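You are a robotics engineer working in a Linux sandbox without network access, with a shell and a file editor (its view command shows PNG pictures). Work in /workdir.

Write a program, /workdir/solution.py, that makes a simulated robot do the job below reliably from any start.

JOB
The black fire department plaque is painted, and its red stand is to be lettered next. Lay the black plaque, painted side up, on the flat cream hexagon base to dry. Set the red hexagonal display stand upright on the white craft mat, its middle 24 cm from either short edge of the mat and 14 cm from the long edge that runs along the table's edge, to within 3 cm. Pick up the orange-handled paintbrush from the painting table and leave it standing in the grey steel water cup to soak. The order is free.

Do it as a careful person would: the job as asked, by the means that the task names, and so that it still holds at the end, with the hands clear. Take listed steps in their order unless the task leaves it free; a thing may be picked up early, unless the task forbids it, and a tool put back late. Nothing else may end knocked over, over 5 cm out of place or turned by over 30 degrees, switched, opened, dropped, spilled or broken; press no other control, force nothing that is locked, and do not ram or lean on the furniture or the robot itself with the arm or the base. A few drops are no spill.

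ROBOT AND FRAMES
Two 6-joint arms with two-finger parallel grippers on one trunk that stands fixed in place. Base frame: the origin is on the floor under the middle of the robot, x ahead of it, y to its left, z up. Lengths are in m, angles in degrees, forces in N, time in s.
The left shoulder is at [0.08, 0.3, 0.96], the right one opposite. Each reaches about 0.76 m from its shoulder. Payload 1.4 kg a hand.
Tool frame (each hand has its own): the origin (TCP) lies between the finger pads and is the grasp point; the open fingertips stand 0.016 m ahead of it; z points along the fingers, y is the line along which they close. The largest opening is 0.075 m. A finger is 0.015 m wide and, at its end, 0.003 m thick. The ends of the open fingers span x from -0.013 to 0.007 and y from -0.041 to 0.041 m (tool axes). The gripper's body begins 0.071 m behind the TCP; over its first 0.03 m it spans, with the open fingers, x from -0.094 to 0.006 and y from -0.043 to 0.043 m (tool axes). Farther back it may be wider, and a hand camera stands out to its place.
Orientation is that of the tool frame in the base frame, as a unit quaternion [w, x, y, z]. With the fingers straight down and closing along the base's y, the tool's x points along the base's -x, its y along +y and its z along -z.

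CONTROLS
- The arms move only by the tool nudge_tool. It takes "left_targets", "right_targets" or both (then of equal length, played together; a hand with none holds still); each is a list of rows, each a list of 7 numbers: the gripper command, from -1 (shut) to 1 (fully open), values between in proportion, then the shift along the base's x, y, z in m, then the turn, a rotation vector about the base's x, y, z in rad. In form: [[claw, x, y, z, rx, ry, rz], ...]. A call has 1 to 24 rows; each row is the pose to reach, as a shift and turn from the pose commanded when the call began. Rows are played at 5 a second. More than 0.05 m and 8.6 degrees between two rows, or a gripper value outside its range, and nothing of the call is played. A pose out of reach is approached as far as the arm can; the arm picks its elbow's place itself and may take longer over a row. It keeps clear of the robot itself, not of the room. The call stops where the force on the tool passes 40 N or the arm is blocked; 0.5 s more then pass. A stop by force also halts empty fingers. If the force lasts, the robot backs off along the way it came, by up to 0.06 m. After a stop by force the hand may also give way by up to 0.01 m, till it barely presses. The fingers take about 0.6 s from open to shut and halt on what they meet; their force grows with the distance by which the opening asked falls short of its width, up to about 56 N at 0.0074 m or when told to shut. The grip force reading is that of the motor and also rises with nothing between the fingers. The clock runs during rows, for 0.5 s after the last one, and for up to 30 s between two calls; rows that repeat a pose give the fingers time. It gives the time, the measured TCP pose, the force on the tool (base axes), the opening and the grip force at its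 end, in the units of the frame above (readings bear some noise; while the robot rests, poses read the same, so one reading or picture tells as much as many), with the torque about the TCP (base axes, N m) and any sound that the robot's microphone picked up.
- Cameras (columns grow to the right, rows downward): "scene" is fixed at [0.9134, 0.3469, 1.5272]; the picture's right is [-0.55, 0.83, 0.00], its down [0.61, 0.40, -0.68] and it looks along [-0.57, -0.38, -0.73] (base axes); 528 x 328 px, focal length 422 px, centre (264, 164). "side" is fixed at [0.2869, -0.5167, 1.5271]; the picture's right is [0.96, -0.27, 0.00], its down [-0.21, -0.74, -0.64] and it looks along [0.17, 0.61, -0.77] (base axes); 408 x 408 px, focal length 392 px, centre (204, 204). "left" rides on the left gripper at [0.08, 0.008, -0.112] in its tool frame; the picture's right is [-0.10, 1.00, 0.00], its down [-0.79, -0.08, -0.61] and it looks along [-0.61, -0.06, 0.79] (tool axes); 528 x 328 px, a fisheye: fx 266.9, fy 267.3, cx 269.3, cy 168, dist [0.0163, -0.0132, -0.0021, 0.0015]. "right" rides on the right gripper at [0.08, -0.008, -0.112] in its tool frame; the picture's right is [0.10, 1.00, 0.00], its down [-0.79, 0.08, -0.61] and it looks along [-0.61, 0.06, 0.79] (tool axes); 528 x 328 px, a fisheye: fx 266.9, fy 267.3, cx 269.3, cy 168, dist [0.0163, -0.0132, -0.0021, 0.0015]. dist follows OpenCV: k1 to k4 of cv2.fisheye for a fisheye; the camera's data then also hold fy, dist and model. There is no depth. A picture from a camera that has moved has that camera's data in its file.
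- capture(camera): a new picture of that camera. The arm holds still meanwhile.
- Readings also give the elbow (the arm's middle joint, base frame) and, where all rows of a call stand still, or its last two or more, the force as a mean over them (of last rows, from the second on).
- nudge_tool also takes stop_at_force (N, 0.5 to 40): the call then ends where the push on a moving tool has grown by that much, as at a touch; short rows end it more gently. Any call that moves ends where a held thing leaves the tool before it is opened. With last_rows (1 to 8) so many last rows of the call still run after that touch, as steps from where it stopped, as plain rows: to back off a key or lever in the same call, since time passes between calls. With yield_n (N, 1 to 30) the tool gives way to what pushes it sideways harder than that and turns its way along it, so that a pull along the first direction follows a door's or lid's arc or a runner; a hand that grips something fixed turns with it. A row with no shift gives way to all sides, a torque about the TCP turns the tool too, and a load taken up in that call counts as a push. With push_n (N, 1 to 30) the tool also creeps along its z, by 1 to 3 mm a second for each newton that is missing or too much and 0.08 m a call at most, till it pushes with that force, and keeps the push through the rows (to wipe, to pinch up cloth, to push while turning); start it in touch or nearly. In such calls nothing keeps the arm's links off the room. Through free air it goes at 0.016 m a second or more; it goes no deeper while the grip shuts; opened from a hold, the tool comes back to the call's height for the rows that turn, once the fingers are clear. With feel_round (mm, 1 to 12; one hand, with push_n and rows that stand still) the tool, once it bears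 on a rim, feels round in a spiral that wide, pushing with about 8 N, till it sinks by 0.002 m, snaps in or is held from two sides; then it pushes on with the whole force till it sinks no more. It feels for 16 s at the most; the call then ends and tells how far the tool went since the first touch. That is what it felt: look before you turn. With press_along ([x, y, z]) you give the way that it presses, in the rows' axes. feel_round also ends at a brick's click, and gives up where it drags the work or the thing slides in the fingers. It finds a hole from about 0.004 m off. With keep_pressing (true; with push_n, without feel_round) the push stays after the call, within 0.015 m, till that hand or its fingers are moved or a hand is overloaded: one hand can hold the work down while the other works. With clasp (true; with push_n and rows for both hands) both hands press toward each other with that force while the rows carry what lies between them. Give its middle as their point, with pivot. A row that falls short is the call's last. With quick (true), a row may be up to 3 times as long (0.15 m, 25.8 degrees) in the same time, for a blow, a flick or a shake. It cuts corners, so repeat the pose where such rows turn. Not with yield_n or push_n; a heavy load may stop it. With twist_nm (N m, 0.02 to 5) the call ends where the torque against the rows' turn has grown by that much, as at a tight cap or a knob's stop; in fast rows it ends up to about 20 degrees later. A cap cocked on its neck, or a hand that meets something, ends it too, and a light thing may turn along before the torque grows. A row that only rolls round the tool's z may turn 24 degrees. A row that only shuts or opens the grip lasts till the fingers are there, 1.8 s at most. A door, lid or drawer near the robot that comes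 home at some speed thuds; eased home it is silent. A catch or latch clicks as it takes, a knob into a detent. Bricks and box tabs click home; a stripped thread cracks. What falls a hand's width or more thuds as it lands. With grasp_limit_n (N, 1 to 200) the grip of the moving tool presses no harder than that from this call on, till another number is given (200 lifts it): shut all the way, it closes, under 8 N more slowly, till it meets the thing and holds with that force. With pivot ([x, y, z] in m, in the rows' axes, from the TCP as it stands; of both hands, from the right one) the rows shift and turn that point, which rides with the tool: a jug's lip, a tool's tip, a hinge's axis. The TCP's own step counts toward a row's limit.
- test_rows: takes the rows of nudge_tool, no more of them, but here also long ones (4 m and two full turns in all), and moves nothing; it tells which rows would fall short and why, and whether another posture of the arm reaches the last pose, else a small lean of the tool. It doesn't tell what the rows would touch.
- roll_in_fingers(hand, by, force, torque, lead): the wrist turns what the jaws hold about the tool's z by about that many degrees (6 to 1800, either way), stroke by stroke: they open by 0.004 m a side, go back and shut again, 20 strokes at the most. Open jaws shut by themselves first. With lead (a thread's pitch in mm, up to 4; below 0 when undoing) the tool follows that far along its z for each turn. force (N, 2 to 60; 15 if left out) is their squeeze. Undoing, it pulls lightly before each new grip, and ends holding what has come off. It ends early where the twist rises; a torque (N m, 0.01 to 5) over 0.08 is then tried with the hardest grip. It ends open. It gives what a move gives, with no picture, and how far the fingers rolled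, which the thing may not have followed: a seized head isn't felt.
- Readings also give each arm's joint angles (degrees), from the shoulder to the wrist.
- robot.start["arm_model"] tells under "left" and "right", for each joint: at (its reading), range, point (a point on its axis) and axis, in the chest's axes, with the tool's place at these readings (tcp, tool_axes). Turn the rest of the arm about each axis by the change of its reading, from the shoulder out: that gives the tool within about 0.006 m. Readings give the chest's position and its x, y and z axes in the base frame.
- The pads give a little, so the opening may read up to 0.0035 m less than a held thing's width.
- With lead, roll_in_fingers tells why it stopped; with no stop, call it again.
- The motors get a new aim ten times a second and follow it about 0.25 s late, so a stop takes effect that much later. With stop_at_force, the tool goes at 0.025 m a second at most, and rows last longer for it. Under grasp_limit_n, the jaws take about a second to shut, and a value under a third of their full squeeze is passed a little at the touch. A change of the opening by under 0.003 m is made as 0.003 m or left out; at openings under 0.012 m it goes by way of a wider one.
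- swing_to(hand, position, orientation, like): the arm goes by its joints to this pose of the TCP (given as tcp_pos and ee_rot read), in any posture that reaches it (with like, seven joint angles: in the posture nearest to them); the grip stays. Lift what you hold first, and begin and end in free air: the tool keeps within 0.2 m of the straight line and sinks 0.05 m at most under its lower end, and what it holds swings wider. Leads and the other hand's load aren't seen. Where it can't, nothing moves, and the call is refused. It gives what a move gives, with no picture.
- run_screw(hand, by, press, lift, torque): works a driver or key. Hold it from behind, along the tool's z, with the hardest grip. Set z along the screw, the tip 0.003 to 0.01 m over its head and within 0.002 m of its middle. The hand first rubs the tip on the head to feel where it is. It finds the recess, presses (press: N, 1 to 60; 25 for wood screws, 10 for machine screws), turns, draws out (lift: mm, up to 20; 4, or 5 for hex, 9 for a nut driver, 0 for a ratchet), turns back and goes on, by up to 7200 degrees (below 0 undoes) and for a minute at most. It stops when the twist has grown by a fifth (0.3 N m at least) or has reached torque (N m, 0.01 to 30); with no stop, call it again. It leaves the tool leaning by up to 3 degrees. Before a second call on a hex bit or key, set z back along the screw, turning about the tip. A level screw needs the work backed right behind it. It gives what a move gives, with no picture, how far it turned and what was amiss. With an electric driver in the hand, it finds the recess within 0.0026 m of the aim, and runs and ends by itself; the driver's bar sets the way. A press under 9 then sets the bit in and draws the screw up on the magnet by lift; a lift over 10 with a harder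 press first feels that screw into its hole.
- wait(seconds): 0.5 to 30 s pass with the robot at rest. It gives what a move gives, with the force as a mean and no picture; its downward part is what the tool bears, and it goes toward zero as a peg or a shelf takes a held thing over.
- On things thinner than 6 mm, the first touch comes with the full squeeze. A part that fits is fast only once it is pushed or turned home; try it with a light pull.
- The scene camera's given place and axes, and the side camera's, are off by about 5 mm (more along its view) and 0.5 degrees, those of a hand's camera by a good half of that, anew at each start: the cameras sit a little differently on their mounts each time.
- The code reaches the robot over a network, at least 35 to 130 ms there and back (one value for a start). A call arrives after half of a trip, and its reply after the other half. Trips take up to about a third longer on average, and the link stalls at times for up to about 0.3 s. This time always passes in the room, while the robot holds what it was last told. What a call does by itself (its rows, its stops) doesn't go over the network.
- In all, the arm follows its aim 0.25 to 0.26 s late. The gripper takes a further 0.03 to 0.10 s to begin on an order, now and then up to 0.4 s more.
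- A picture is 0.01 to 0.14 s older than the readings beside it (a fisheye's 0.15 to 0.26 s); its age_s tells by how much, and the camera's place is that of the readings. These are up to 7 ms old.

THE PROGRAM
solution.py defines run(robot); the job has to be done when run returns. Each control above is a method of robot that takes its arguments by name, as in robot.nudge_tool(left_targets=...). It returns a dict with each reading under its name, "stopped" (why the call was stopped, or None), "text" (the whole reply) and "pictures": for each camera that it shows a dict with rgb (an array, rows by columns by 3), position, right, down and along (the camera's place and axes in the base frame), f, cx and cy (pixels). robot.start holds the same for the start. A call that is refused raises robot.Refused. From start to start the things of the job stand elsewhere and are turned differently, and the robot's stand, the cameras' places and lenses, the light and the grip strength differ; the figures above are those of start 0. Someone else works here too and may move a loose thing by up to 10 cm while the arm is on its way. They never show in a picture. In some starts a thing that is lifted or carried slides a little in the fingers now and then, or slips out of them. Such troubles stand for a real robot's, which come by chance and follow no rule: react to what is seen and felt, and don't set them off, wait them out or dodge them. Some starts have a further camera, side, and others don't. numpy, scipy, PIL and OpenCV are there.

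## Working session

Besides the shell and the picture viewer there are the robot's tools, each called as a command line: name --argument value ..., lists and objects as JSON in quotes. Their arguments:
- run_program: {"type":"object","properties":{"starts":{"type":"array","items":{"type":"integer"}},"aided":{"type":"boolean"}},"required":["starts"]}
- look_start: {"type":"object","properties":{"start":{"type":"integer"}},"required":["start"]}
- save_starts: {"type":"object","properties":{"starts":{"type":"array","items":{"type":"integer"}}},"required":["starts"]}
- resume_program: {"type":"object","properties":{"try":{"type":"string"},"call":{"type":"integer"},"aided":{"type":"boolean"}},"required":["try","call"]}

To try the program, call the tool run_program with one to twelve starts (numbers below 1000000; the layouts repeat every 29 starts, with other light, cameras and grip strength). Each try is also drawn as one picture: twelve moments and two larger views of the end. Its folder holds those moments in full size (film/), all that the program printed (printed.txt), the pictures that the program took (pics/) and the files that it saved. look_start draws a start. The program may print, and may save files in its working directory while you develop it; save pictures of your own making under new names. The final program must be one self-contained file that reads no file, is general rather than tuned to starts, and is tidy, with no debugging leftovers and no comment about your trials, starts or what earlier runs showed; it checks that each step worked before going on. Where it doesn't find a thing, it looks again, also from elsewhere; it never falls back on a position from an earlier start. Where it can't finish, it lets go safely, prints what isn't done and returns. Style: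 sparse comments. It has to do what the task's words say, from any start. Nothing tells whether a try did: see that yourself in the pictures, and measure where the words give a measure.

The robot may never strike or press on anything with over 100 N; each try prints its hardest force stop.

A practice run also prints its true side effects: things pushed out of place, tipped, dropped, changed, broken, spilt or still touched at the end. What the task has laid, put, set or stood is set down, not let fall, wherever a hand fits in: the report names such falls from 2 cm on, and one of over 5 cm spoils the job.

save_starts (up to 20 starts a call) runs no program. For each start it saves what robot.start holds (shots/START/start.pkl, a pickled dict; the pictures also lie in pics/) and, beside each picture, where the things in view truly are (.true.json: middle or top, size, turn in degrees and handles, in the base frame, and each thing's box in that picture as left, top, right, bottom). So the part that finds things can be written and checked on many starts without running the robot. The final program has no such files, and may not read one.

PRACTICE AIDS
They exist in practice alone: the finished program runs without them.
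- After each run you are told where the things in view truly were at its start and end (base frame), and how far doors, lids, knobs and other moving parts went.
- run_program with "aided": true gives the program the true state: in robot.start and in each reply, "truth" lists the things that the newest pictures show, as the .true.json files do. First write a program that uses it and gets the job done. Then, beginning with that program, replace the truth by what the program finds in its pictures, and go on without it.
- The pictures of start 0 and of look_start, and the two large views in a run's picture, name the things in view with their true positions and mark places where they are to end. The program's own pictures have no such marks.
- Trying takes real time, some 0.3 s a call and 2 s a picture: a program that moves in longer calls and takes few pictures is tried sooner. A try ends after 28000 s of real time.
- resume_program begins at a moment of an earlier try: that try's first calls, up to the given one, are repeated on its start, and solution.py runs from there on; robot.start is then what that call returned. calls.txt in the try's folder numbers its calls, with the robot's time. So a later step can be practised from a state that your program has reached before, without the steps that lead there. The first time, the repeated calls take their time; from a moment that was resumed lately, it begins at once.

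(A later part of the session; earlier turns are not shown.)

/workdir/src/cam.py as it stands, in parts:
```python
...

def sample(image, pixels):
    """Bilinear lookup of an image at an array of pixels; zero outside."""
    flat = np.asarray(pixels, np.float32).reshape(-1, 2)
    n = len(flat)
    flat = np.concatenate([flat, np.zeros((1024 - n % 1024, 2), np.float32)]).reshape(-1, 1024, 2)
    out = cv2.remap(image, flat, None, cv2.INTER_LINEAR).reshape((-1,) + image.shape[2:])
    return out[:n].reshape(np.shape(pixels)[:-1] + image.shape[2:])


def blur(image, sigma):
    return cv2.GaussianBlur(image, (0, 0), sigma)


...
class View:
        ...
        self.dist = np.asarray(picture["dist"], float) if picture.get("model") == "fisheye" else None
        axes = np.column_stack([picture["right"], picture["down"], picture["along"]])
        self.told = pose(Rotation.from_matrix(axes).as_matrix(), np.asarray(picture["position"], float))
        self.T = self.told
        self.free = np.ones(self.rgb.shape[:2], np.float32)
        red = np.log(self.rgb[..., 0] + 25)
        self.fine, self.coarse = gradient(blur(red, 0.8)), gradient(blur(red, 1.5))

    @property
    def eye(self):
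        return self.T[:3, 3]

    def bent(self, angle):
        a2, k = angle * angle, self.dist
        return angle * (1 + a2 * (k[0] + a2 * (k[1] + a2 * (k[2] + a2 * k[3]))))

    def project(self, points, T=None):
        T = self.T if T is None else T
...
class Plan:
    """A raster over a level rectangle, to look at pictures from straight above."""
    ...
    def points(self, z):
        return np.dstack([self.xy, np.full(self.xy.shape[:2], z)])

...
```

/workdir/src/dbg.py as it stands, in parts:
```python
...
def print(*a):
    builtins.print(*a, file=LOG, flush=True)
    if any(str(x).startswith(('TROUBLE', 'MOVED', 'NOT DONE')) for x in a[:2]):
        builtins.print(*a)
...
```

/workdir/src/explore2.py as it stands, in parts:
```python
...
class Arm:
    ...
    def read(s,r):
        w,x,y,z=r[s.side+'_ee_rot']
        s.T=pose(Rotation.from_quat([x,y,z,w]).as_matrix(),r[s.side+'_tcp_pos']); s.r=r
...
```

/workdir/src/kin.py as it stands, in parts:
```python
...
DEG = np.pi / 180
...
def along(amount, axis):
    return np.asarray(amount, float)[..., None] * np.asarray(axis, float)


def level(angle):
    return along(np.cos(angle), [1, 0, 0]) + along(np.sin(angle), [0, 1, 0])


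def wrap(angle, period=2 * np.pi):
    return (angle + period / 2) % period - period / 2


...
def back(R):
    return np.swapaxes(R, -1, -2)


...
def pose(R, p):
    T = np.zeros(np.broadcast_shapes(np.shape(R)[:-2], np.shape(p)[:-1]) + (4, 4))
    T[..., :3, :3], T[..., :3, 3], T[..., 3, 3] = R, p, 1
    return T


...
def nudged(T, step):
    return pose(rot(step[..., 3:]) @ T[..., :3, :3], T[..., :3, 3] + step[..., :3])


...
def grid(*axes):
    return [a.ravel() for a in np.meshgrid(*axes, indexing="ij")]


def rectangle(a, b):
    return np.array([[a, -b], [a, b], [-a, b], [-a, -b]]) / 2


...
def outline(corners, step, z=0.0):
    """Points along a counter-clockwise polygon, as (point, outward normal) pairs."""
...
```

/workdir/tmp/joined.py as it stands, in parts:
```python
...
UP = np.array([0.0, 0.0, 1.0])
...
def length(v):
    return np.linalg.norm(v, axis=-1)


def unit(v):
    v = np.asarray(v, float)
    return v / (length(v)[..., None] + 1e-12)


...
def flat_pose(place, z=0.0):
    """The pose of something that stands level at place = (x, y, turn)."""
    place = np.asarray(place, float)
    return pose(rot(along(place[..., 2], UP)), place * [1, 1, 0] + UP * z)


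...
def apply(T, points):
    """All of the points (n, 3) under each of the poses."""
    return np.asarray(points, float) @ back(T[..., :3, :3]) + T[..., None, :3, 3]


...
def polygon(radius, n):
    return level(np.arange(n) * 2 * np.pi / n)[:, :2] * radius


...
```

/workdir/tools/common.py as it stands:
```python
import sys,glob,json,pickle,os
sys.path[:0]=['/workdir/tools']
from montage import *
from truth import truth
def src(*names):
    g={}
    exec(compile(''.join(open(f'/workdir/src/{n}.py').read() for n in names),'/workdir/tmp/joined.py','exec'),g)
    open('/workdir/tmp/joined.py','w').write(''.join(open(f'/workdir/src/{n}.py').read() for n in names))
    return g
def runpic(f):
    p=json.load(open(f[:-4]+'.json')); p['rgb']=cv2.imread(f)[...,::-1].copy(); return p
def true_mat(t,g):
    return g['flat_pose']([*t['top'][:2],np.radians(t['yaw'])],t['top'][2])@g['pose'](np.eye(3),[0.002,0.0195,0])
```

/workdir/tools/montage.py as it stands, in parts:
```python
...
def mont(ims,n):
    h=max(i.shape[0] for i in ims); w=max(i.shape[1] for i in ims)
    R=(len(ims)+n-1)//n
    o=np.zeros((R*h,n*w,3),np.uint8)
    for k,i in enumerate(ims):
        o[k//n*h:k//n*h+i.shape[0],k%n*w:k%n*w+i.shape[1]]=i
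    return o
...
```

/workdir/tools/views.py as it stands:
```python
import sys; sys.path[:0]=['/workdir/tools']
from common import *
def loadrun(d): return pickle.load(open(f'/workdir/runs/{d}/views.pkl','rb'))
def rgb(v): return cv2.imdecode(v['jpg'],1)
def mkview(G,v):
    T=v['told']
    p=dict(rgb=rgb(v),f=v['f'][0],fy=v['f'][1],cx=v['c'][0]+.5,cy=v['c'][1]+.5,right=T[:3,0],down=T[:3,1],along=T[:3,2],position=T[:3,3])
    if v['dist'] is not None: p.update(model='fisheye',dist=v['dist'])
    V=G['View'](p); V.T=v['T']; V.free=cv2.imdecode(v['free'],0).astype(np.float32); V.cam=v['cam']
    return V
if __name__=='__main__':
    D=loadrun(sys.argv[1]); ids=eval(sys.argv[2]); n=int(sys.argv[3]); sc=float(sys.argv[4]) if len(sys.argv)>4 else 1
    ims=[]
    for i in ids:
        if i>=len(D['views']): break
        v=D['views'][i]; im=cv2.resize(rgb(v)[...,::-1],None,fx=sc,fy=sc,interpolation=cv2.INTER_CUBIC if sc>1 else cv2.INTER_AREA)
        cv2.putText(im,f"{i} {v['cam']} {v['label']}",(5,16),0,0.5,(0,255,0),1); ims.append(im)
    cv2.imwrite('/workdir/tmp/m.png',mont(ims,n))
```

```bash
cd /workdir && ls runs/008_start3; grep -v " send " runs/008_start3/log.txt | cut -c1-150 | head -70; for k in 4 5; do echo "=== $k"; grep "fingers\|touch\|HELD\|at goal\|TROUB\|travel\|^left\|^right\|SOUND" runs/008_start$k/log.txt | cut -c1-150; done
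```

```text
calls.txt
film
film.png
log.txt
pics
printed.txt
solution.py
views.pkl
[6 7s] fingers 67 [-4.1  0.7  2.9  0.  -0.  -0.1]
[6 7s] look#2 l placed 383/544 innov [ 3.8  0.6  4.3 -0.3  2.3 -1.1] res [ 0. -0.  0.  0.  0. -0.]
[8 9s] fingers 58 [-3.9  0.7  2.6  0.1 -0.  -0.1]
[8 9s] look#3 l placed 327/462 innov [-0.  -0.2 -1.3  0.2 -0.1 -0.1] res [-0.1 -0.4 -0.5  0.1 -0.1 -0. ]
[10 12s] fingers 44 [-4.3  0.7  3.   0.  -0.  -0.1]
[10 12s] look#4 l placed 329/463 innov [-1.3 -1.   0.4 -0.1  0.  -0.4] res [-0.6 -0.4  0.  -0.  -0.  -0.2]
[12 14s] fingers 43 [-4.1  0.8  2.6 -0.  -0.  -0. ]
[12 14s] look#5 l placed 351/527 innov [ 0.5 -0.7  0.9 -0.3  0.  -0.1] res [ 0.3 -0.3  0.5 -0.1  0.  -0.1]
[15 20s] fingers 64 [-0.7 -2.1 -2.2  0.   0.   0. ]
[15 20s] look#6 r placed 426/616 innov [ 1.3 -8.4  5.6 -1.  -0.1 -0.6] res [-0. -0.  0.  0. -0. -0.]
[17 22s] fingers 65 [-0.5 -2.1 -2.3  0.   0.   0. ]
[17 22s] look#7 r placed 314/544 innov [-2.2  3.1  0.1 -0.1 -0.   0.1] res [-0.8  0.8  0.3 -0.  -0.1 -0. ]
[19 24s] fingers 60 [-0.7 -2.  -1.9 -0.  -0.   0. ]
[19 24s] look#8 r placed 390/591 innov [-0.6 -0.2 -0.2  0.4  0.2  0.3] res [-0.2 -0.4 -0.3  0.2  0.1  0.1]
[21 27s] fingers 61 [-0.8 -2.  -1.7  0.   0.   0. ]
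[21 27s] look#9 r placed 327/573 innov [-2.   2.2 -1.8  0.4  0.1 -0.1] res [-1.4  0.1 -2.2  0.3  0.1 -0.1]
[24 30s] PLAN plaque 0.1 left lean 0 A to [ 41.8 105.   14. ]
[26 33s] fingers 62 [-4.1  0.8  2.6  0.   0.  -0.1]
[26 33s] look#12 l placed 269/390 innov [-1.4  2.5 -1.2  0.3  0.   0.2] res [-0.7  0.6 -0.8  0.2 -0.1  0.1]
[28 34s] fingers 65 [-4.2  0.7  2.8  0.  -0.  -0.1]
[28 34s] look#13 l placed 235/335 innov [ 0.   1.1 -0.6  0.1  0.2  0.1] res [ 0.   0.6 -0.3  0.   0.1  0.1]
[30 37s] down -0.6 -0.7 11.9 lag 5.1 5.1
[31 38s] down 0.1 -0.1 6.3 lag 4.6 5.1
[32 39s] down 0.2 -0.0 1.2 lag 4.8 5.1
[33 40s] down -0.0 -0.1 -1.2 lag 6.4 5.1
[34 41s] down -0.0 0.0 -1.6 lag 10.0 5.1
[34 41s] touch -1.6
[34 41s] at goal [-0.   0.  -1.6 -0.  -0.2 -0.1]
[35 41s] fingers 59 [-4.1  0.7  2.6  0.  -0.  -0.1]
[35 41s] look#14 l placed 187/284 innov [-0.4 -0.2  0.9 -0.   0.1 -0.2] res [-0.2  0.1  0.4  0.   0.1 -0.1]
[36 43s] opening 60.2
      truth: plaque now [ 34.1 -99.4 -71.   24.    0. ] was [  35.5 -102.2  -71.     2.     0. ]
[38 44s] look#15 l placed 237/346 innov [-0.  -0.1 -1.3  0.   0.1 -0.1] res [-0.1  0.  -0.7  0.1  0.1 -0.1]
[38 44s] HELD plaque true-expected [-1.   3.2 -1.5] tilt 0.0 exp 0.4 xaxis 0.1 open 0.0602
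      truth: plaque now [  41.8  103.5 -120.    47.     0. ] was [ 34.1 -99.4 -71.   24.    0. ]
[40 48s] look#16 l placed 293/417 innov [ 0.8 -2.4  1.6  0.1 -0.1 -0.2] res [ 0.1 -1.2  0.8  0.1 -0.1 -0.1]
[40 48s] HELD plaque true-expected [-0.9  1.2 -0.8] tilt 0.0 exp 0.4 xaxis 0.4 open 0.0602
[44 50s] down -0.2 0.4 10.9 lag 6.1 7.0
[45 51s] down 0.1 0.1 4.8 lag 5.7 7.0
[46 52s] down -0.2 0.2 0.5 lag 7.0 7.0
[47 53s] down -0.1 0.4 0.3 lag 10.8 7.0
[48 54s] down 0.1 0.5 -0.5 lag 14.1 7.0
[48 54s] touch -0.5
[48 54s] at goal [ 0.1  0.5 -0.5  0.1 -0.2 -0.2]
      truth: plaque now [  41.1  107.1 -120.    16.     0. ] was [  41.8  103.5 -120.    47.     0. ]
[53 60s] fingers 67 [-4.   0.7  2.9  0.  -0.1 -0.1]
[53 60s] look#19 l placed 320/446 innov [-0.  -1.2  0.   0.2 -0.1 -0.1] res [ 0.  -0.9  0.1  0.1 -0.  -0.1]
[53 60s] PLAN brush 1.95 left lean 20 B to [140.   0.   0.]
[55 66s] look#20 l placed 320/434 innov [-2.4  2.1 -1.3 -0.2  0.2  0.1] res [-1.6  0.8 -0.7 -0.1  0.   0.1]
[57 68s] look#21 l placed 270/376 innov [-1.3  0.1 -0.2 -0.2  0.1 -0.1] res [-0.9  0.1 -0.1 -0.1  0.1 -0. ]
[59 70s] down -1.0 0.3 11.2 lag 6.9 6.9
[60 72s] down -1.1 -0.7 3.9 lag 4.6 6.9
[61 72s] down 0.8 -0.1 2.0 lag 6.8 6.9
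[62 73s] down 0.7 -0.4 0.5 lag 9.3 6.9
[63 74s] down 0.6 0.2 0.1 lag 12.9 6.9
[63 74s] touch 0.1
[63 74s] at goal [ 0.6  0.2  0.1 -0.1 -0.   0.1]
[64 74s] look#22 l placed 232/326 innov [-1.3  0.2  0.6 -0.1  0.  -0.1] res [-1.   0.1  0.3 -0.1  0.  -0. ]
[65 77s] opening 7.7
      truth: brush now [169.8  16.6 -97.   24.    0. ] was [174.8  17.3 -97.    4.    0. ]
[67 78s] look#23 l placed 258/360 innov [-0.8  0.4 -1.2 -0.1  0.1  0. ] res [-0.7  0.3 -0.7 -0.1  0.1  0. ]
[67 78s] HELD brush true-expected [-1.4  0.7 -1.3] tilt 0.0 exp 0.5 xaxis -0.4 open 0.0077
      truth: brush now [140.1   2.4 -80.   33.    0. ] was [169.8  16.6 -97.   24.    0. ]
[69 81s] look#24 l placed 356/515 innov [-0.2  1.5  0.5 -0.  -0.2  0.1] res [-0.3  1.   0.2 -0.  -0.1  0.1]
[69 81s] HELD brush true-expected [-0.7  1.6 -1.8] tilt 0.0 exp 0.3 xaxis -0.2 open 0.0077
[71 83s] down 0.9 0.1 11.2 lag 7.3 7.6
[72 84s] down -0.7 -0.2 5.3 lag 6.3 7.6
[73 86s] down 0.1 -0.6 1.1 lag 7.2 7.6
[74 86s] down 0.1 -0.4 0.1 lag 10.2 7.6
[75 87s] down 0.0 -0.4 -0.3 lag 13.8 7.6
=== 4
[6 8s] fingers 69 [ 0.7  0.7 -3.6  0.  -0.  -0. ]
[8 10s] fingers 67 [ 0.6  0.7 -3.5  0.  -0.  -0. ]
[10 12s] fingers 40 [ 0.5  0.6 -3.   0.1 -0.  -0. ]
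[12 15s] fingers 48 [ 0.6  0.7 -3.4 -0.   0.  -0. ]
[15 21s] fingers 68 [ 2.1 -1.4 -4.1  0.   0.   0. ]
[17 23s] fingers 59 [ 2.2 -1.5 -3.9  0.   0.   0. ]
[19 26s] fingers 49 [ 1.6 -1.3 -2.8 -0.   0.1  0. ]
[21 28s] fingers 52 [ 1.8 -1.3 -3.2 -0.1  0.1  0.1]
[26 35s] fingers 52 [ 0.6  0.7 -3.7  0.   0.  -0. ]
[28 36s] fingers 55 [ 0.7  0.7 -3.7  0.  -0.  -0. ]
[33 42s] touch 0.7
[33 42s] at goal [ 0.8  0.5  0.7  0.  -0.2 -0.1]
[34 42s] fingers 60 [ 0.7  0.7 -3.9  0.   0.  -0. ]
[37 46s] HELD plaque true-expected [-1.7 -1.2 -0.5] tilt 0.0 exp 0.2 xaxis -0.2 open 0.0599
[39 48s] HELD plaque true-expected [-2.1 -2.1 -0.6] tilt 1.0 exp 0.4 xaxis 0.3 open 0.0599
[47 55s] touch -0.4
[47 55s] at goal [ 0.7  0.1 -0.4 -0.3 -0.   0.2]
[52 61s] fingers 38 [ 1.   0.8 -4.4 -0.1 -0.   0. ]
[63 77s] touch 0.5
[63 77s] at goal [-1.3 -1.7  0.5 -0.6  0.2 -0.2]
[67 82s] HELD brush true-expected [-2.2  1.  -0.9] tilt 1.0 exp 0.9 xaxis -0.9 open 0.0062
[71 93s] fingers 70 [ 0.7  0.7 -3.9  0.  -0.  -0.1]
[74 93s] HELD brush true-expected [-4.7  1.7 -0.6] tilt 68.0 exp 68.4 xaxis 68.4 open 0.0062
[84 106s] touch -2.6
[84 106s] at goal [ 1.9  1.7 -2.6  0.9 -0.9  0. ]
[89 112s] fingers 66 [ 0.8  0.7 -4.1  0.  -0.  -0.1]
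[100 129s] at goal [ 0.4 -0.2 -1.  -0.3 -0.1 -0.4]
[104 134s] HELD stand true-expected [-1.8  1.2  0.3] tilt 1.0 exp 0.8 xaxis 0.8 open 0.0307
[106 137s] HELD stand true-expected [-3.1  2.8 -0.8] tilt 1.0 exp 0.6 xaxis 0.3 open 0.0307
[110 141s] touch 0.7
[110 141s] at goal [ 1.3  0.7  0.7 -0.  -0.3 -0. ]
left [ 0.  -0.4  0.6 -1.1  0.2 -0.8 -0.4  0.4 -8.3  0.   0.6  0.8 -3.4  0.1 -0.  -0. ]
right [ -0.1   0.    0.4   0.7  -1.9   1.9 -10.5   6.9  -7.9   0.4   2.   -1.2  -3.4   0.1  -0.    0.1]
=== 5
[6 8s] fingers 36 [ 0.5  1.9  2.6 -0.   0.1 -0. ]
[8 10s] fingers 66 [ 4.5  4.1 -2.7  0.   0.  -0.1]
[10 12s] fingers 33 [ 0.7  1.8  2.5 -0.   0.1 -0. ]
[12 14s] fingers 56 [ 4.4  4.1 -2.4  0.   0.  -0.1]
[15 20s] fingers 65 [ 3.3 -0.8 -2.5 -0.1  0.   0.1]
[17 22s] fingers 59 [ 3.  -0.8 -1.5 -0.2  0.   0.1]
[19 25s] fingers 54 [ 3.2 -0.8 -1.9 -0.1  0.   0.1]
[21 27s] fingers 63 [ 3.2 -0.8 -1.9 -0.2  0.   0.1]
[26 34s] fingers 56 [ 4.6  4.1 -2.9  0.   0.1 -0.1]
[28 36s] fingers 20 [ 0.5  0.5 -0.6 -0.   0.   0. ]
[30 38s] fingers 53 [ 4.3  4.3 -2.5  0.   0.  -0.1]
[35 43s] touch 2.4
[35 43s] at goal [-2.1 -1.1  2.4 -0.1  0.5  0. ]
[36 43s] fingers 48 [ 4.3  4.3 -2.6 -0.1  0.1 -0. ]
[39 47s] HELD plaque true-expected [-2.1  0.9 -1.1] tilt 1.0 exp 0.5 xaxis -0.5 open 0.0601
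[41 50s] HELD plaque true-expected [-1.3 -2.4  0. ] tilt 1.0 exp 0.8 xaxis 0.7 open 0.0601
[50 57s] touch -0.9
[50 57s] at goal [-1.  -0.1 -0.9  0.2 -0.1 -0.3]
[55 63s] fingers 26 [ 1.2  2.1  1.7 -0.   0.  -0. ]
[66 79s] touch -0.2
[66 79s] at goal [ 0.  -0.2 -0.2 -0.2 -0.2  0.1]
[70 83s] HELD brush true-expected [0.2 5.9 0.7] tilt 1.0 exp 1.8 xaxis 1.7 open 0.0064
[75 99s] fingers 65 [ 4.6  4.2 -3.4  0.1  0.  -0.1]
[78 99s] HELD brush true-expected [-2.6  0.5 -4.7] tilt 89.0 exp 89.6 xaxis 67.6 open 0.0064
[86 110s] touch 2.7
[86 110s] at goal [-0.2 -0.5  2.7  0.8  0.2  0.3]
[91 116s] fingers 62 [ 4.6  4.2 -3.5  0.1  0.  -0.1]
[102 133s] at goal [-1.7 -0.9 -2.3 -0.3 -0.  -0.4]
[106 138s] HELD stand true-expected [-2.  -0.5 -0.3] tilt 1.0 exp 0.5 xaxis -0.5 open 0.0308
[108 141s] HELD stand true-expected [-4.2  3.  -0.4] tilt 1.0 exp 0.4 xaxis -0.4 open 0.0308
[113 146s] touch -0.1
[113 146s] at goal [-0.7 -0.6 -0.1 -0.3  0.1 -0.1]
left [ 0.  -0.2  0.3  3.4  1.7  1.6 -8.4  4.9 -1.3  0.2  4.4  4.  -2.1  0.1 -0.  -0.1]
right [ 0.1 -0.3  0.4 -1.8  0.8 -0.7 11.9  1.  -3.4 -0.4  2.9 -0.7 -2.1 -0.1  0.2  0.1]
```

```bash
cd /workdir && cat > tools/tops.py <<'EOF'
import sys; sys.path[:0]=['/workdir/tools']
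from views import *
G=src('kin','cam','mat','arm'); globals().update({k:v for k,v in G.items() if not k.startswith('__')})
name=sys.argv[1]; z=float(sys.argv[2]); ims=[]
for d in sys.argv[4:]:
    D=loadrun(d); row=[];row2=[]
    for i in eval(sys.argv[3]):
        v=D['views'][i]; V=mkview(G,v); c=v['truth'][name][:2]
        P=Plan(c-0.07,c+0.0699,0.001); px=V.project(P.points(z)); im=sample(V.rgb,px); fr=sample(V.free,px)
        y=np.log((im[...,0]+im[...,1]+30)/(2*im[...,2]+30)); y=y-np.median(y)
        row.append((im[::-1,:,::-1]*(0.5+0.5*fr[::-1,:,None])).astype(np.uint8))
        row2.append(np.repeat(np.clip(100+y*700,0,255)[::-1,:,None],3,2).astype(np.uint8))
    ims+=row+row2
cv2.imwrite('tmp/m.png',mont(ims,len(row)))
EOF
python tools/tops.py base 0.014 "[2,3,4,5,6,7,10,11,12,16,17,18]" 008_start3 008_start4 008_start5 007_start1
```

```text
(no output)
```

View /workdir/tmp/m.png

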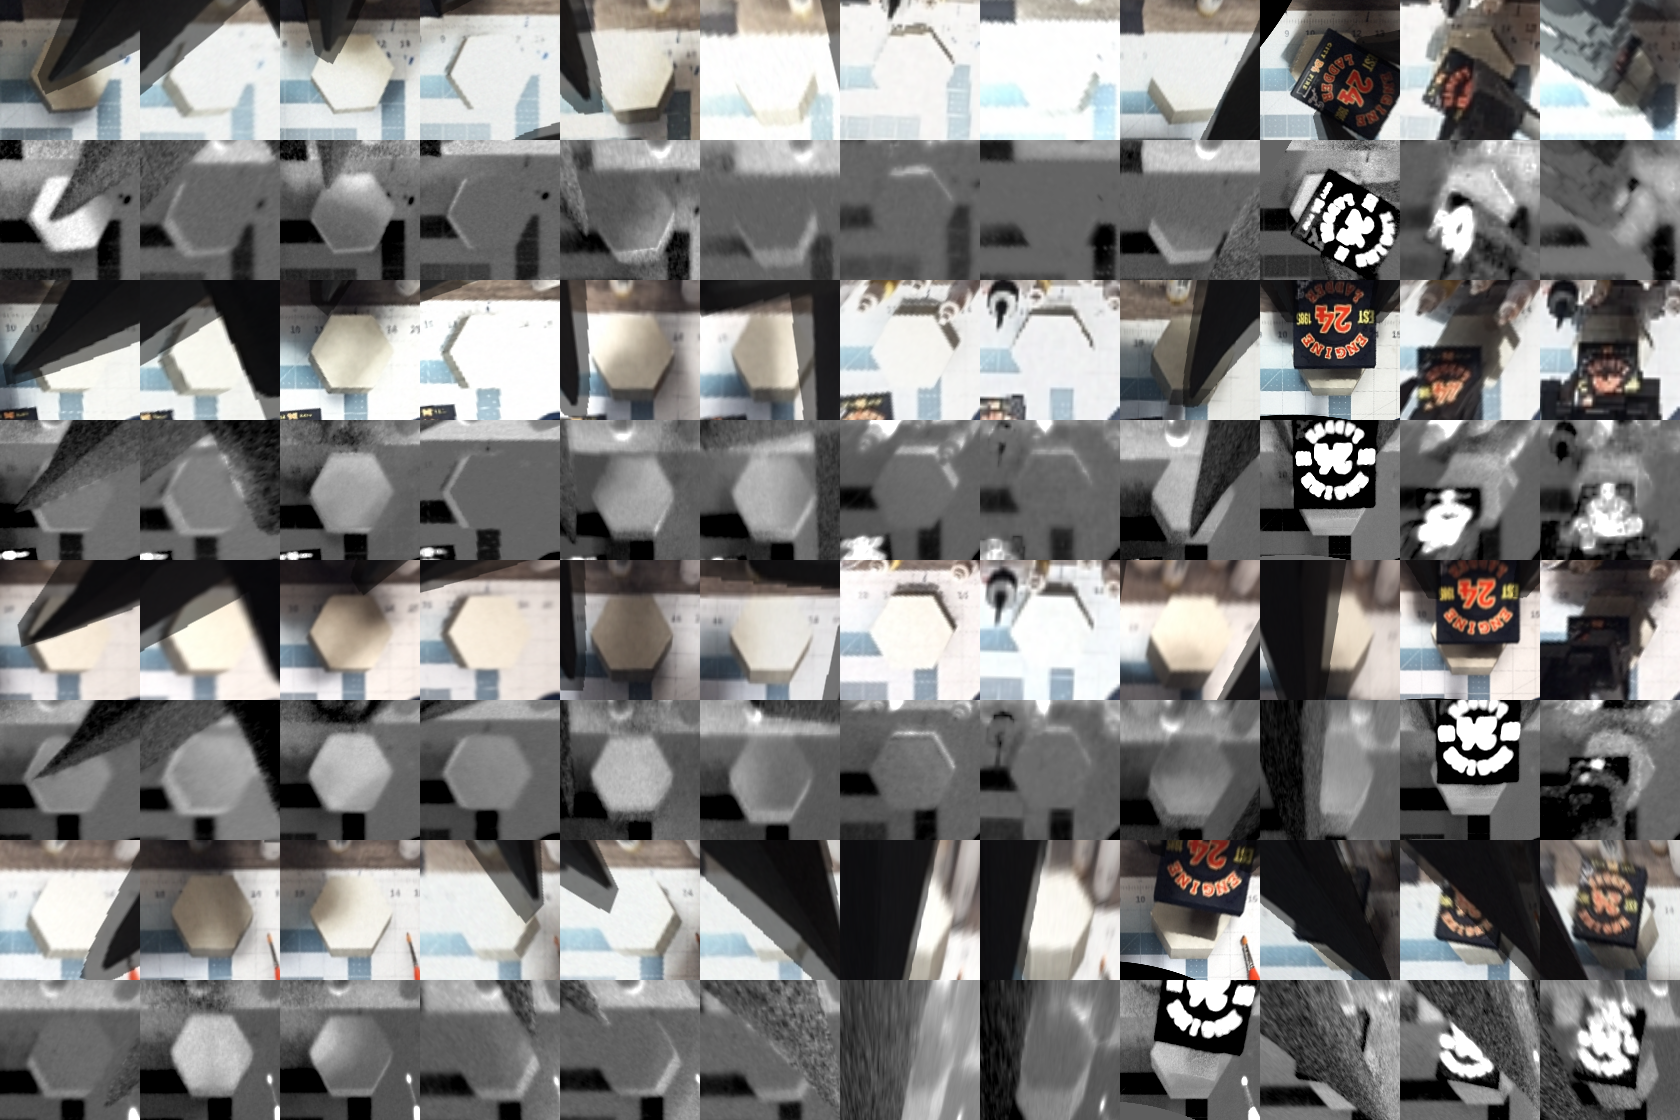

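```bash
cd /workdir && cat > tools/crops.py <<'EOF'
import sys; sys.path[:0]=['/workdir/tools']
from views import *
G=src('kin','cam','mat','arm'); globals().update({k:v for k,v in G.items() if not k.startswith('__')})
def crop(V,c,size,N=170,marks=None,gamma=0.55):
    f=unit(c-V.eye); r=unit(np.cross(f,UP)); d=np.cross(f,r)
    a=np.linspace(-size/2,size/2,N); P=c+a[None,:,None]*r+a[:,None,None]*d
    im=np.clip(255*(sample(V.rgb,V.project(P))/255)**gamma,0,255).astype(np.uint8)[...,::-1].copy()
    if marks is not None:
        m=marks-V.eye; m=m/(m@f)[:,None]*length(c-V.eye)
        for u,w in zip(m@r,m@d): cv2.circle(im,(int((u/size+.5)*N),int((w/size+.5)*N)),0,(0,255,0),-1)
    return im
if __name__=='__main__':
    name=sys.argv[1]; ims=[]; ids=eval(sys.argv[2])
    for d in sys.argv[3:]:
        D=loadrun(d)
        for i in ids:
            v=D['views'][i]; V=mkview(G,v); t=v['truth'][name]
            if name=='cup': M=np.array([[*(t[:2]+p),z] for p in polygon(.041,12) for z in (-.002,.088)])
            else: M=apply(flat_pose(t[:3]),[[*p,z] for p in polygon(.051,6) for z in (0,.014)]+[[x,y,z] for x in(-.013,.013) for y,z in [(-.027,.016),(-.004,.074),(.033,.016),(.009,.069)]])
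            ims.append(crop(V,np.array([*t[:2],0.04]),0.19 if name=='cup' else 0.15,marks=M,gamma=.55 if name=='cup' else .8))
    cv2.imwrite('tmp/m.png',mont(ims,len(ids)))
EOF
python tools/crops.py cup "[0,1,4,6,7,8,9,10,11]" 008_start3 008_start4 008_start5 && cp tmp/m.png tmp/m1.png && python tools/crops.py stand "[2,3,4,5,10,11,-7,-6,-5]" 008_start3 008_start4 008_start5 && python -c "
import cv2,numpy as np
cv2.imwrite('/workdir/tmp/m.png',np.vstack([cv2.imread('/workdir/tmp/m1.png'),cv2.imread('/workdir/tmp/m.png')]))"
```

```text
(no output)
```

View /workdir/tmp/m.png

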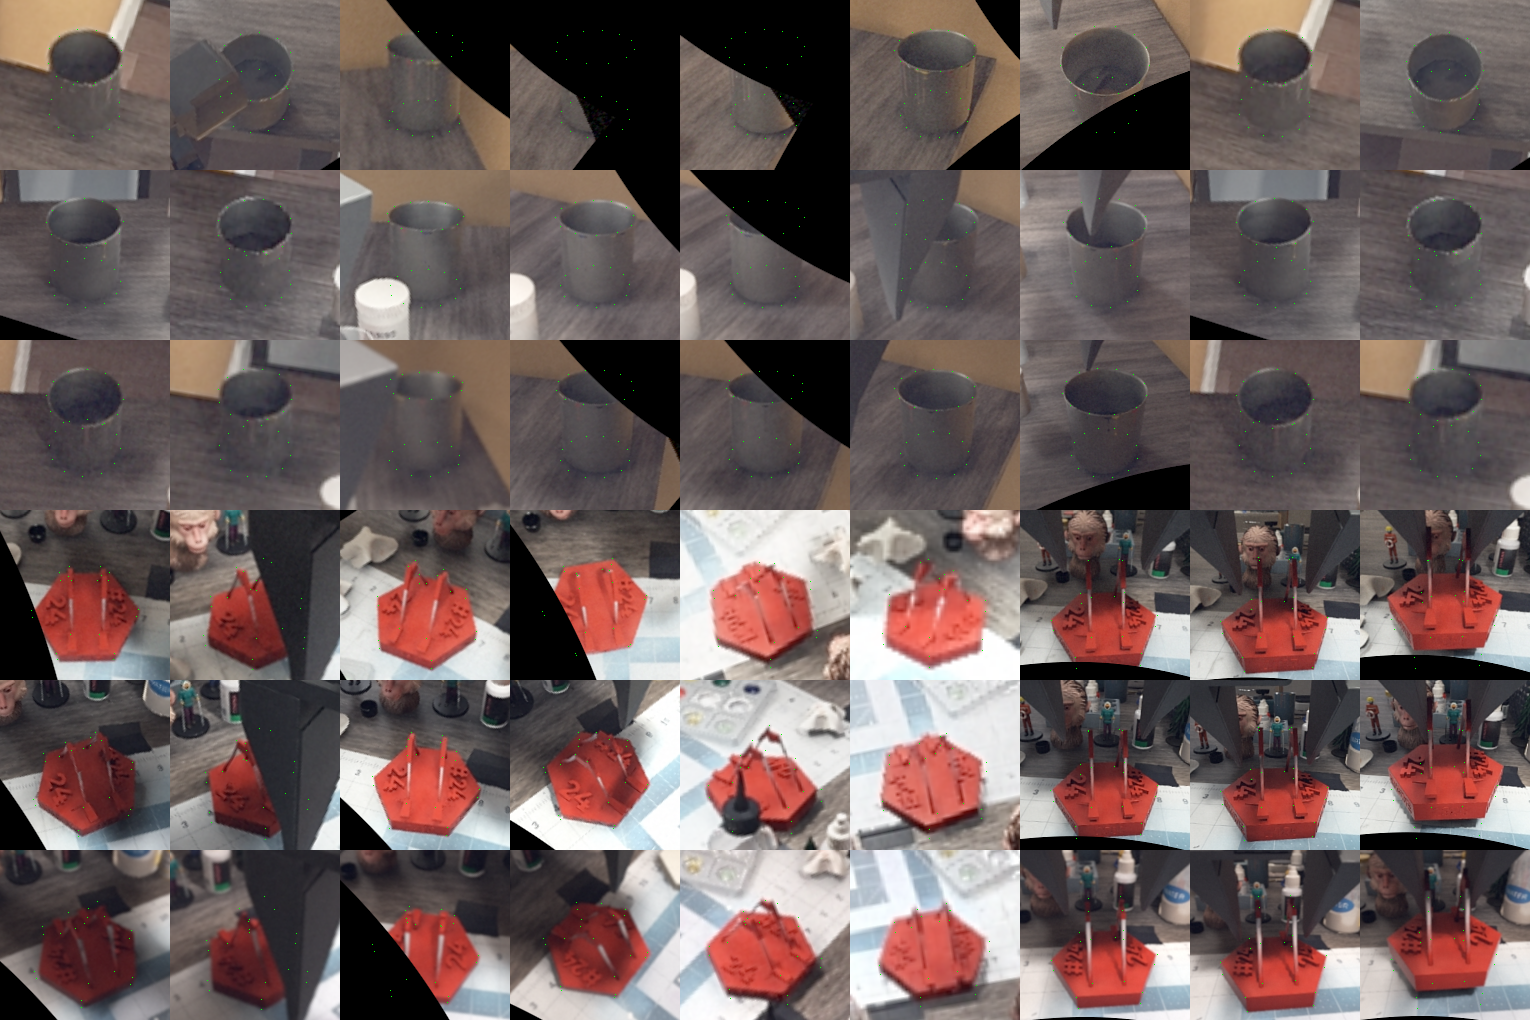

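```bash
cd /workdir && cat > tools/brushtop.py <<'EOF'
import sys; sys.path[:0]=['/workdir/tools']
from views import *
G=src('kin','cam','mat','arm'); globals().update({k:v for k,v in G.items() if not k.startswith('__')})
ims=[]; prof=[]
for d in ['008_start3','008_start4','008_start5','007_start0','007_start1','007_start2']:
    D=loadrun(d); k=[i for i,v in enumerate(D['views']) if v['label']=='brush'][0]
    for i in [5 if d[2]=='7' else 6,0,k,k+1]:
        v=D['views'][i]; V=mkview(G,v); t=v['truth']['brush']
        P=Plan((-.11,-.02),(.11,.01999),0.0005); pts=apply(flat_pose(t[:3]),P.points(0.0045).reshape(-1,3)).reshape(P.xy.shape[:2]+(3,))
        px=V.project(pts); im=sample(V.rgb,px); ims.append((im[::-1,:,::-1]*(0.6+0.4*sample(V.free,px)[::-1,:,None])).astype(np.uint8))
        if i==k+1:
            red=(im[...,0]-im[...,1:].max(-1))/(im[...,0]+25)
            prof.append((red[20:60]>0.28).sum(0)[::20]*0.5)
print(np.arange(-110,110,10)); print(np.array(prof))
cv2.imwrite('tmp/m.png',mont(ims,4))
EOF
python tools/brushtop.py
```

```text
[-110 -100  -90  -80  -70  -60  -50  -40  -30  -20  -10    0   10   20
   30   40   50   60   70   80   90  100]
[[ 0.   0.   0.   3.   4.5  6.   7.   7.5  8.5  9.   9.   9.5 10.  10.
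  10.5 10.   7.5  0.   0.   0.   0.   0. ]
 [ 0.   0.   0.   5.   6.5  7.   8.   7.5  8.5  9.   9.5 10.  10.  10.
  10.   0.   0.   0.   0.   0.   0.   0. ]
 [ 0.   0.   5.   5.5  6.5  7.   7.5  8.   8.5  9.   9.   8.   8.   8.
   7.5  6.   4.5  0.   0.   0.   0.   0. ]
 [ 0.   0.   3.5  5.   6.5  7.5  9.   9.5 10.  10.  10.5 11.5 11.5 14.5
  11.   7.   0.   0.   0.   0.   0.   0. ]
 [ 0.   0.   0.   0.   0.   0.   8.   8.5  8.5  9.5  9.5 10.5 11.5 11.5
   9.5  7.   1.5  0.   0.   1.5  0.   0. ]
 [ 0.   0.   4.5  6.   7.   7.   7.   7.5  8.5  9.   9.   9.5  9.   9.5
   9.5  8.   5.   0.   0.   9.   0.   0. ]]
```

View /workdir/tmp/m.png

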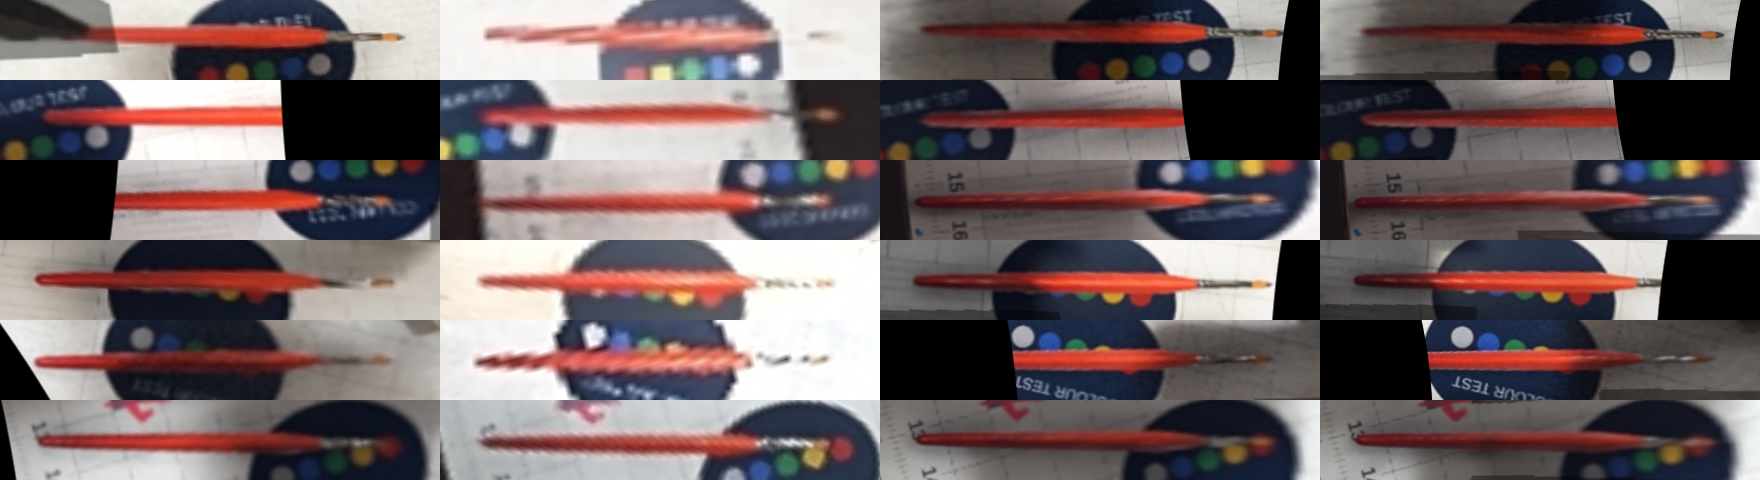

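```bash
cd /workdir && cat > src/see.py <<'EOF'


# ---------------------------------------------------------------- finding the things

PLAQUE = (0.061, 0.074, 0.004)
BASE_RADIUS, BASE_HEIGHT = 0.042, 0.014
STAND_RADIUS, STAND_FOOT, STAND_HEIGHT = 0.051, 0.014, 0.075
BRUSH_LENGTH, BRUSH_RADIUS, HANDLE_ENDS = 0.180, 0.0045, (-0.09, 0.05)
CUP_RADIUS, CUP_RIM = 0.041, 0.088
WORKTOP = np.array([[-0.24, -0.17], [0.56, 0.2]])


def soft(difference, floor):
    return difference / (abs(difference) + floor)


def silhouette(view, T, tone, corners, height, spread):
    """Tone just inside less tone just outside the outline of an upright prism at each pose."""
    points, normals = outline(corners, 0.022 if spread > 0.004 else 0.009).transpose(1, 0, 2)
    points, normals = apply(T, points), normals @ back(T[:, :3, :3])
    points += along(((view.eye - points) * normals).sum(-1) < 0, UP * height)
    return view.tone(tone, points - normals * spread) - view.tone(tone, points + normals * spread)


def ridge(view, tone, points, axis, width):
    """How far the tone along a rod stands out from both of its sides; the sign tells which way."""
    aside = unit(np.cross(axis, points - view.eye)) * width
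    middle = view.tone(tone, points)
    a, b = middle - view.tone(tone, points + aside), middle - view.tone(tone, points - aside)
    return np.maximum(np.minimum(a, b), 0) + np.minimum(np.maximum(a, b), 0)


def on_brush(T, places):
    return apply(T, along(places, [1, 0, 0]) + UP * BRUSH_RADIUS)


def plaque_cues(view, T, spread):
    return soft(-silhouette(view, T, "blue", rectangle(*PLAQUE[:2]), PLAQUE[2], spread), 0.3)


def paint_cues(view, T, spread):
    x, y = grid(np.linspace(-0.022, 0.022, 9), np.linspace(-0.026, 0.026, 9))
    return soft(np.maximum(view.tone("warm", apply(T, np.column_stack([x, y, 0 * x + PLAQUE[2]]))) - 0.15, 0), 0.1)


def base_cues(view, T, spread):
    return soft(silhouette(view, T, "warm", polygon(BASE_RADIUS, 6), BASE_HEIGHT, spread), 0.04)


def stand_cues(view, T, spread):
    return soft(silhouette(view, T, "red", polygon(STAND_RADIUS, 6), STAND_FOOT, spread), 0.25)


def frame_cues(view, T, spread):
    """The rods of the two A-frames on the stand."""
    cues = []
    for x, (low, high) in product((-0.013, 0.013), ((-0.027, -0.006), (0.033, 0.009))):
        points = apply(T, np.linspace([x, low, 0.016], [x, high, 0.069], 8)[1:])
        axis = unit(points[:, -1:] - points[:, :1])
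        aside = unit(np.cross(axis, points - view.eye)) * spread
        cues.append(np.max([abs(ridge(view, "red", points + k * aside, axis, 0.004)) for k in (-1, 0, 1)], 0))
    return soft(np.concatenate(cues, -1), 0.1)


def handle_cues(view, T, spread, count=6):
    points = on_brush(T, np.linspace(HANDLE_ENDS[0] + 0.008, HANDLE_ENDS[1] - 0.008, count))
    return soft(ridge(view, "red", points, T[:, None, :3, 0], 0.005 + spread), 0.2)


def brush_cues(view, T, spread):
    if spread > 0.004:
        return handle_cues(view, T, spread)
    inward = np.array([1, -1]) * np.array([[1], [2], [4]]) * spread
    inside, outside = (view.tone("red", on_brush(T, (HANDLE_ENDS + k * inward).ravel())) for k in (1, -1))
    return np.concatenate([handle_cues(view, T, spread - 0.001, 16), soft(inside - outside, 0.2)], -1)


def bristle_cues(view, T, spread):
    """Positive where the ferrule and the handle's thick part are at the end that the pose claims."""
    def both_ends(places, cue):
        return cue(on_brush(T, places)) - cue(on_brush(T, sum(HANDLE_ENDS) - places))

    def metal(points):
        return soft(abs(ridge(view, "light", points, axis, 0.004)), 0.1)

    def girth(points):
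        aside = unit(np.cross(axis, points - view.eye))
        return sum(np.maximum(view.tone("red", points + aside * k) - 0.15, 0) for k in (-0.0045, -0.003, 0.003, 0.0045))

    axis = T[:, None, :3, 0]
    return np.concatenate([both_ends(np.linspace(0.057, 0.084, 8), metal), both_ends(np.linspace(0.015, 0.04, 8), girth)], -1)


def cup_cues(view, T, spread):
    """The dark mouth inside the rim, and the two walls."""
    middle, out = T[:, None, :3, 3], level(np.arange(20) * np.pi / 10)
    rim = middle + out * (CUP_RADIUS - 0.001) + UP * CUP_RIM
    inward = -out * (0.002 + 2 * spread)
    mouth = view.tone("light", rim + out * max(0, spread - 0.002)) - view.tone("light", rim + inward)
    aside = unit(np.cross(middle - view.eye, UP)) * np.repeat([1, -1], 4)[:, None]
    wall = middle + aside * CUP_RADIUS + along(np.tile([0.012, 0.03, 0.048, 0.066], 2), UP)
    walls = view.tone("light", wall + aside * (spread + 0.001)) - view.tone("light", wall - aside * (spread + 0.001))
    return soft(np.concatenate([mouth, walls], -1), 0.08)


def judge(cues, views, T, spread=0.0015):
    """The mean cue at each pose, shrunk where little of the thing is in sight; and how much is."""
    total, sight = np.zeros(len(T)), np.zeros(len(T))
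    for view in views:
        for k in range(0, len(T), 4000):
            part = slice(k, k + 4000)
            found = cues(view, T[part], spread)
            weight = np.minimum(1.5, view.f[0] / 1000 / length(T[part, :3, 3] - view.eye))
            total[part] += weight * np.nan_to_num(found).mean(-1)
            sight[part] += weight * np.isfinite(found).mean(-1)
    return total / (sight + 0.15), sight


def refine(cues, views, T, moves):
    """Hill-climb from a pose by the given small steps, which are in the thing's own frame."""
    tries = np.column_stack(grid(*[[0, -1, 1, -2, 2]] * len(moves))) @ moves
    for scale, spread in ((3.5, 0.004), (1.8, 0.0025), (1, 0.0015), (0.4, 0.0015)):
        for _ in range(3):
            poses = T @ nudged(np.eye(4), tries * scale)
            scores = judge(cues, views, poses, spread)[0]
            T = poses[scores.argmax()]
            if scores.argmax() == 0:
                break
    return T, scores.max()


Kind = namedtuple("Kind", "cues turns swing")
KINDS = {
    "plaque": Kind(plaque_cues, np.arange(0, 180, 15) * DEG, 1.5 * DEG),
    "base": Kind(base_cues, np.arange(0, 60, 15) * DEG, 1.5 * DEG),
    "stand": Kind(stand_cues, np.arange(0, 60, 15) * DEG, 1.5 * DEG),
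    "brush": Kind(brush_cues, np.arange(0, 180, 5) * DEG, 0.7 * DEG),
    "cup": Kind(cup_cues, np.zeros(1), 0),
}


def follow_up(name, views, T):
    """The pose that fits best near T, and its score."""
    moves = np.diag([0.001, 0.001, 0, 0, 0, KINDS[name].swing])
    return refine(KINDS[name].cues, views, T, moves[moves.any(1)])


def search(name, views, area, z=0.0):
    """The best fitting pose of a thing anywhere in the area, and its score."""
    kind, step = KINDS[name], 0.004 if name == "brush" else 0.007
    cells = np.column_stack(grid(*(np.arange(a, b, step) for a, b in area.T), 0.0))
    middle = np.zeros(3)
    if name == "brush":
        middle[0] = np.mean(HANDLE_ENDS)
        red = judge(lambda view, T, _: view.tone("red", on_brush(T, [0])), views, flat_pose(cells))[0]
        cells = cells[np.argsort(-red)[:600]]
    places = (cells[:, None] + along(kind.turns, UP)).reshape(-1, 3)
    poses = flat_pose(places, z) @ pose(np.eye(3), -middle)
    scores, fits = judge(kind.cues, views, poses, 0.005)[0], []
    for _ in range(5):
        k = scores.argmax()
        fits.append(follow_up(name, views, poses[k]))
        scores[length(places[:, :2] - places[k, :2]) < 0.012] = -1
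    return sorted(fits, key=lambda fit: -fit[1])
EOF
python - <<'EOF'
s=open('/workdir/src/kin.py').read()
s=s.replace("import cv2\n","from collections import namedtuple\nfrom itertools import product\n\nimport cv2\n")
open('/workdir/src/kin.py','w').write(s)
s=open('/workdir/src/cam.py').read()
s=s.replace('''def sample(image, pixels):
    """Bilinear lookup of an image at an array of pixels; zero outside."""''','''def sample(image, pixels, outside=0.0):
    """Bilinear lookup of an image at an array of pixels."""''')
s=s.replace("cv2.INTER_LINEAR).reshape","cv2.INTER_LINEAR, borderValue=outside).reshape")
s=s.replace('''    @property
    def eye(self):''','''    @cached_property
    def tones(self):
        """Measures of colour, blank wherever something hides the table."""
        r, g, b = np.where(self.free[..., None] > 0, blur(self.rgb, 0.7), np.float32("nan")).transpose(2, 0, 1)
        return {"light": np.log(r + g + b + 30), "blue": np.log(b + 15),
                "warm": np.log((r + g + 30) / (2 * b + 30)), "red": (r - g) / (r + 25)}

    def tone(self, name, points):
        return sample(self.tones[name], self.project(points), np.nan)

    @property
    def eye(self):''')
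open('/workdir/src/cam.py','w').write(s)
s=open('/workdir/src/kin.py').read()
s=s.replace("from itertools","from functools import cached_property\nfrom itertools")
open('/workdir/src/kin.py','w').write(s)
EOF
cat > tools/t_see.py <<'EOF'
import sys,time; sys.path[:0]=['/workdir/tools']
from views import *
G=src('kin','cam','mat','arm','see'); globals().update({k:v for k,v in G.items() if not k.startswith('__')})
np.set_printoptions(precision=1,suppress=True,linewidth=200)
PER={'plaque':180,'base':60,'stand':60,'brush':180,'cup':1e-6}
def err(name,T,t):
    c=T[:2,3]; tc=t[:2]; yaw=np.arctan2(T[1,0],T[0,0])
    if name=='brush': c=c-0.02*T[:2,0]; tc=tc-0.02*level(t[2])[:2]
    return np.r_[(c-tc)*1e3,wrap(np.degrees(yaw-t[2]),PER[name])]
def report(name,views,t):
    t0=time.time(); fits=search(name,views,WORKTOP); T,s=fits[0]
    other=[f[1] for f in fits if length(err(name,f[0],t)[:2])>20]
    e=err(name,T,t); out=f"{name[:3]} {e} {s:.2f}/{max(other+[0]):.2f}"+(' BAD' if length(e[:2])>8 else '')
    Tt=flat_pose(t[:3])
    if name=='stand':
        base=T@flat_pose([0,0,-np.radians(wrap(np.degrees(np.arctan2(T[1,0],T[0,0])-t[2])-e[2],360))])
        sc=judge(frame_cues,views,base@flat_pose([[0,0,k*np.pi/3] for k in range(6)]))[0]; out+=f" fr {max(sc[0],sc[3]):.2f}/{max(sc[[1,2,4,5]]):.2f}"
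    if name=='brush':
        sg=np.sign(T[:2,0]@level(t[2])[:2]); out+=f" tip {sg*judge(bristle_cues,views,T[None])[0][0]:.2f}"
    if name=='plaque': out+=f" paint {judge(paint_cues,views,T[None])[0][0]:.2f}"
    return out+f" {time.time()-t0:.0f}s"
if __name__=='__main__':
    names=sys.argv[1].split(',')
    for d in sys.argv[2:]:
        D=loadrun(d); vs=[v for v in D['views'] if v['label']=='survey'][2:]
        views=[mkview(G,v) for v in vs]
        print(d,' | '.join(report(n,views,vs[-1]['truth'][n]) for n in names),flush=True)
EOF
python tools/t_see.py plaque,base,stand,brush,cup 008_start3 008_start4 008_start5 007_start0 007_start1 007_start2
```

```text
008_start3 pla [ 1.9 -1.7 -0.6] 0.61/0.27 paint 0.31 1s | bas [-155.2   19.8   -4. ] 0.52/0.52 BAD 1s | sta [ 1.6 -0.7  1.2] 0.44/0.00 fr 0.29/0.15 1s | bru [ 1.1 -3.9 -1.7] 0.43/0.00 tip 0.35 1s | cup [-1.8 -0.9 -0. ] 0.55/0.24 0s
008_start4 pla [ 2.3 -3.   0.2] 0.61/0.35 paint 0.28 2s | bas [-161.9   19.4    4.6] 0.49/0.49 BAD 1s | sta [ 2.5 -0.3  0.7] 0.44/0.00 fr 0.28/0.16 1s | bru [ 2.  -1.2  0.3] 0.57/0.36 tip 0.10 1s | cup [ 0.5 -3.6 -0. ] 0.47/0.21 0s
008_start5 pla [ 1.5 -2.9  0.2] 0.60/0.31 paint 0.44 1s | bas [-156.6   22.7    0.9] 0.46/0.46 BAD 1s | sta [ 1.8 -1.6 -1.6] 0.41/0.09 fr 0.25/0.14 1s | bru [ 1.4 -0.6  0.3] 0.53/0.45 tip 0.66 1s | cup [-0.3 -2.4 -0. ] 0.46/0.00 0s
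007_start0 pla [ 2.3 -3.  -0.3] 0.65/0.32 paint 0.17 1s | bas [-163.9   20.7    0.5] 0.49/0.49 BAD 0s | sta [ 2.1 -0.1  0.2] 0.45/0.00 fr 0.28/0.14 0s | bru [ 0.2 -1.2 -0.2] 0.53/0.00 tip 0.60 0s | cup [-2.2 -1.3  0. ] 0.52/0.34 0s
007_start1 pla [ 2.4 -2.5  0.1] 0.60/0.27 paint 0.31 1s | bas [-188.4   27.2   -9.6] 0.61/0.61 BAD 0s | sta [ 0.6 -0.6  0.8] 0.37/0.00 fr 0.14/0.12 0s | bru [ 1.2 -0.8  0.9] 0.51/0.00 tip 0.56 0s | cup [-1.7 -1.7 -0. ] 0.47/0.33 0s
007_start2 pla [ 1.3 -2.9  0.3] 0.63/0.36 paint 0.38 1s | bas [ 2.8 -2.2 -1.7] 0.51/0.49 0s | sta [ 1.8 -0.3 -1. ] 0.42/0.11 fr 0.28/0.14 1s | bru [ 1.  -0.5 -0.6] 0.61/0.45 tip 0.78 0s | cup [-492.4  200.7   -0. ] 0.36/0.36 BAD 0s
```

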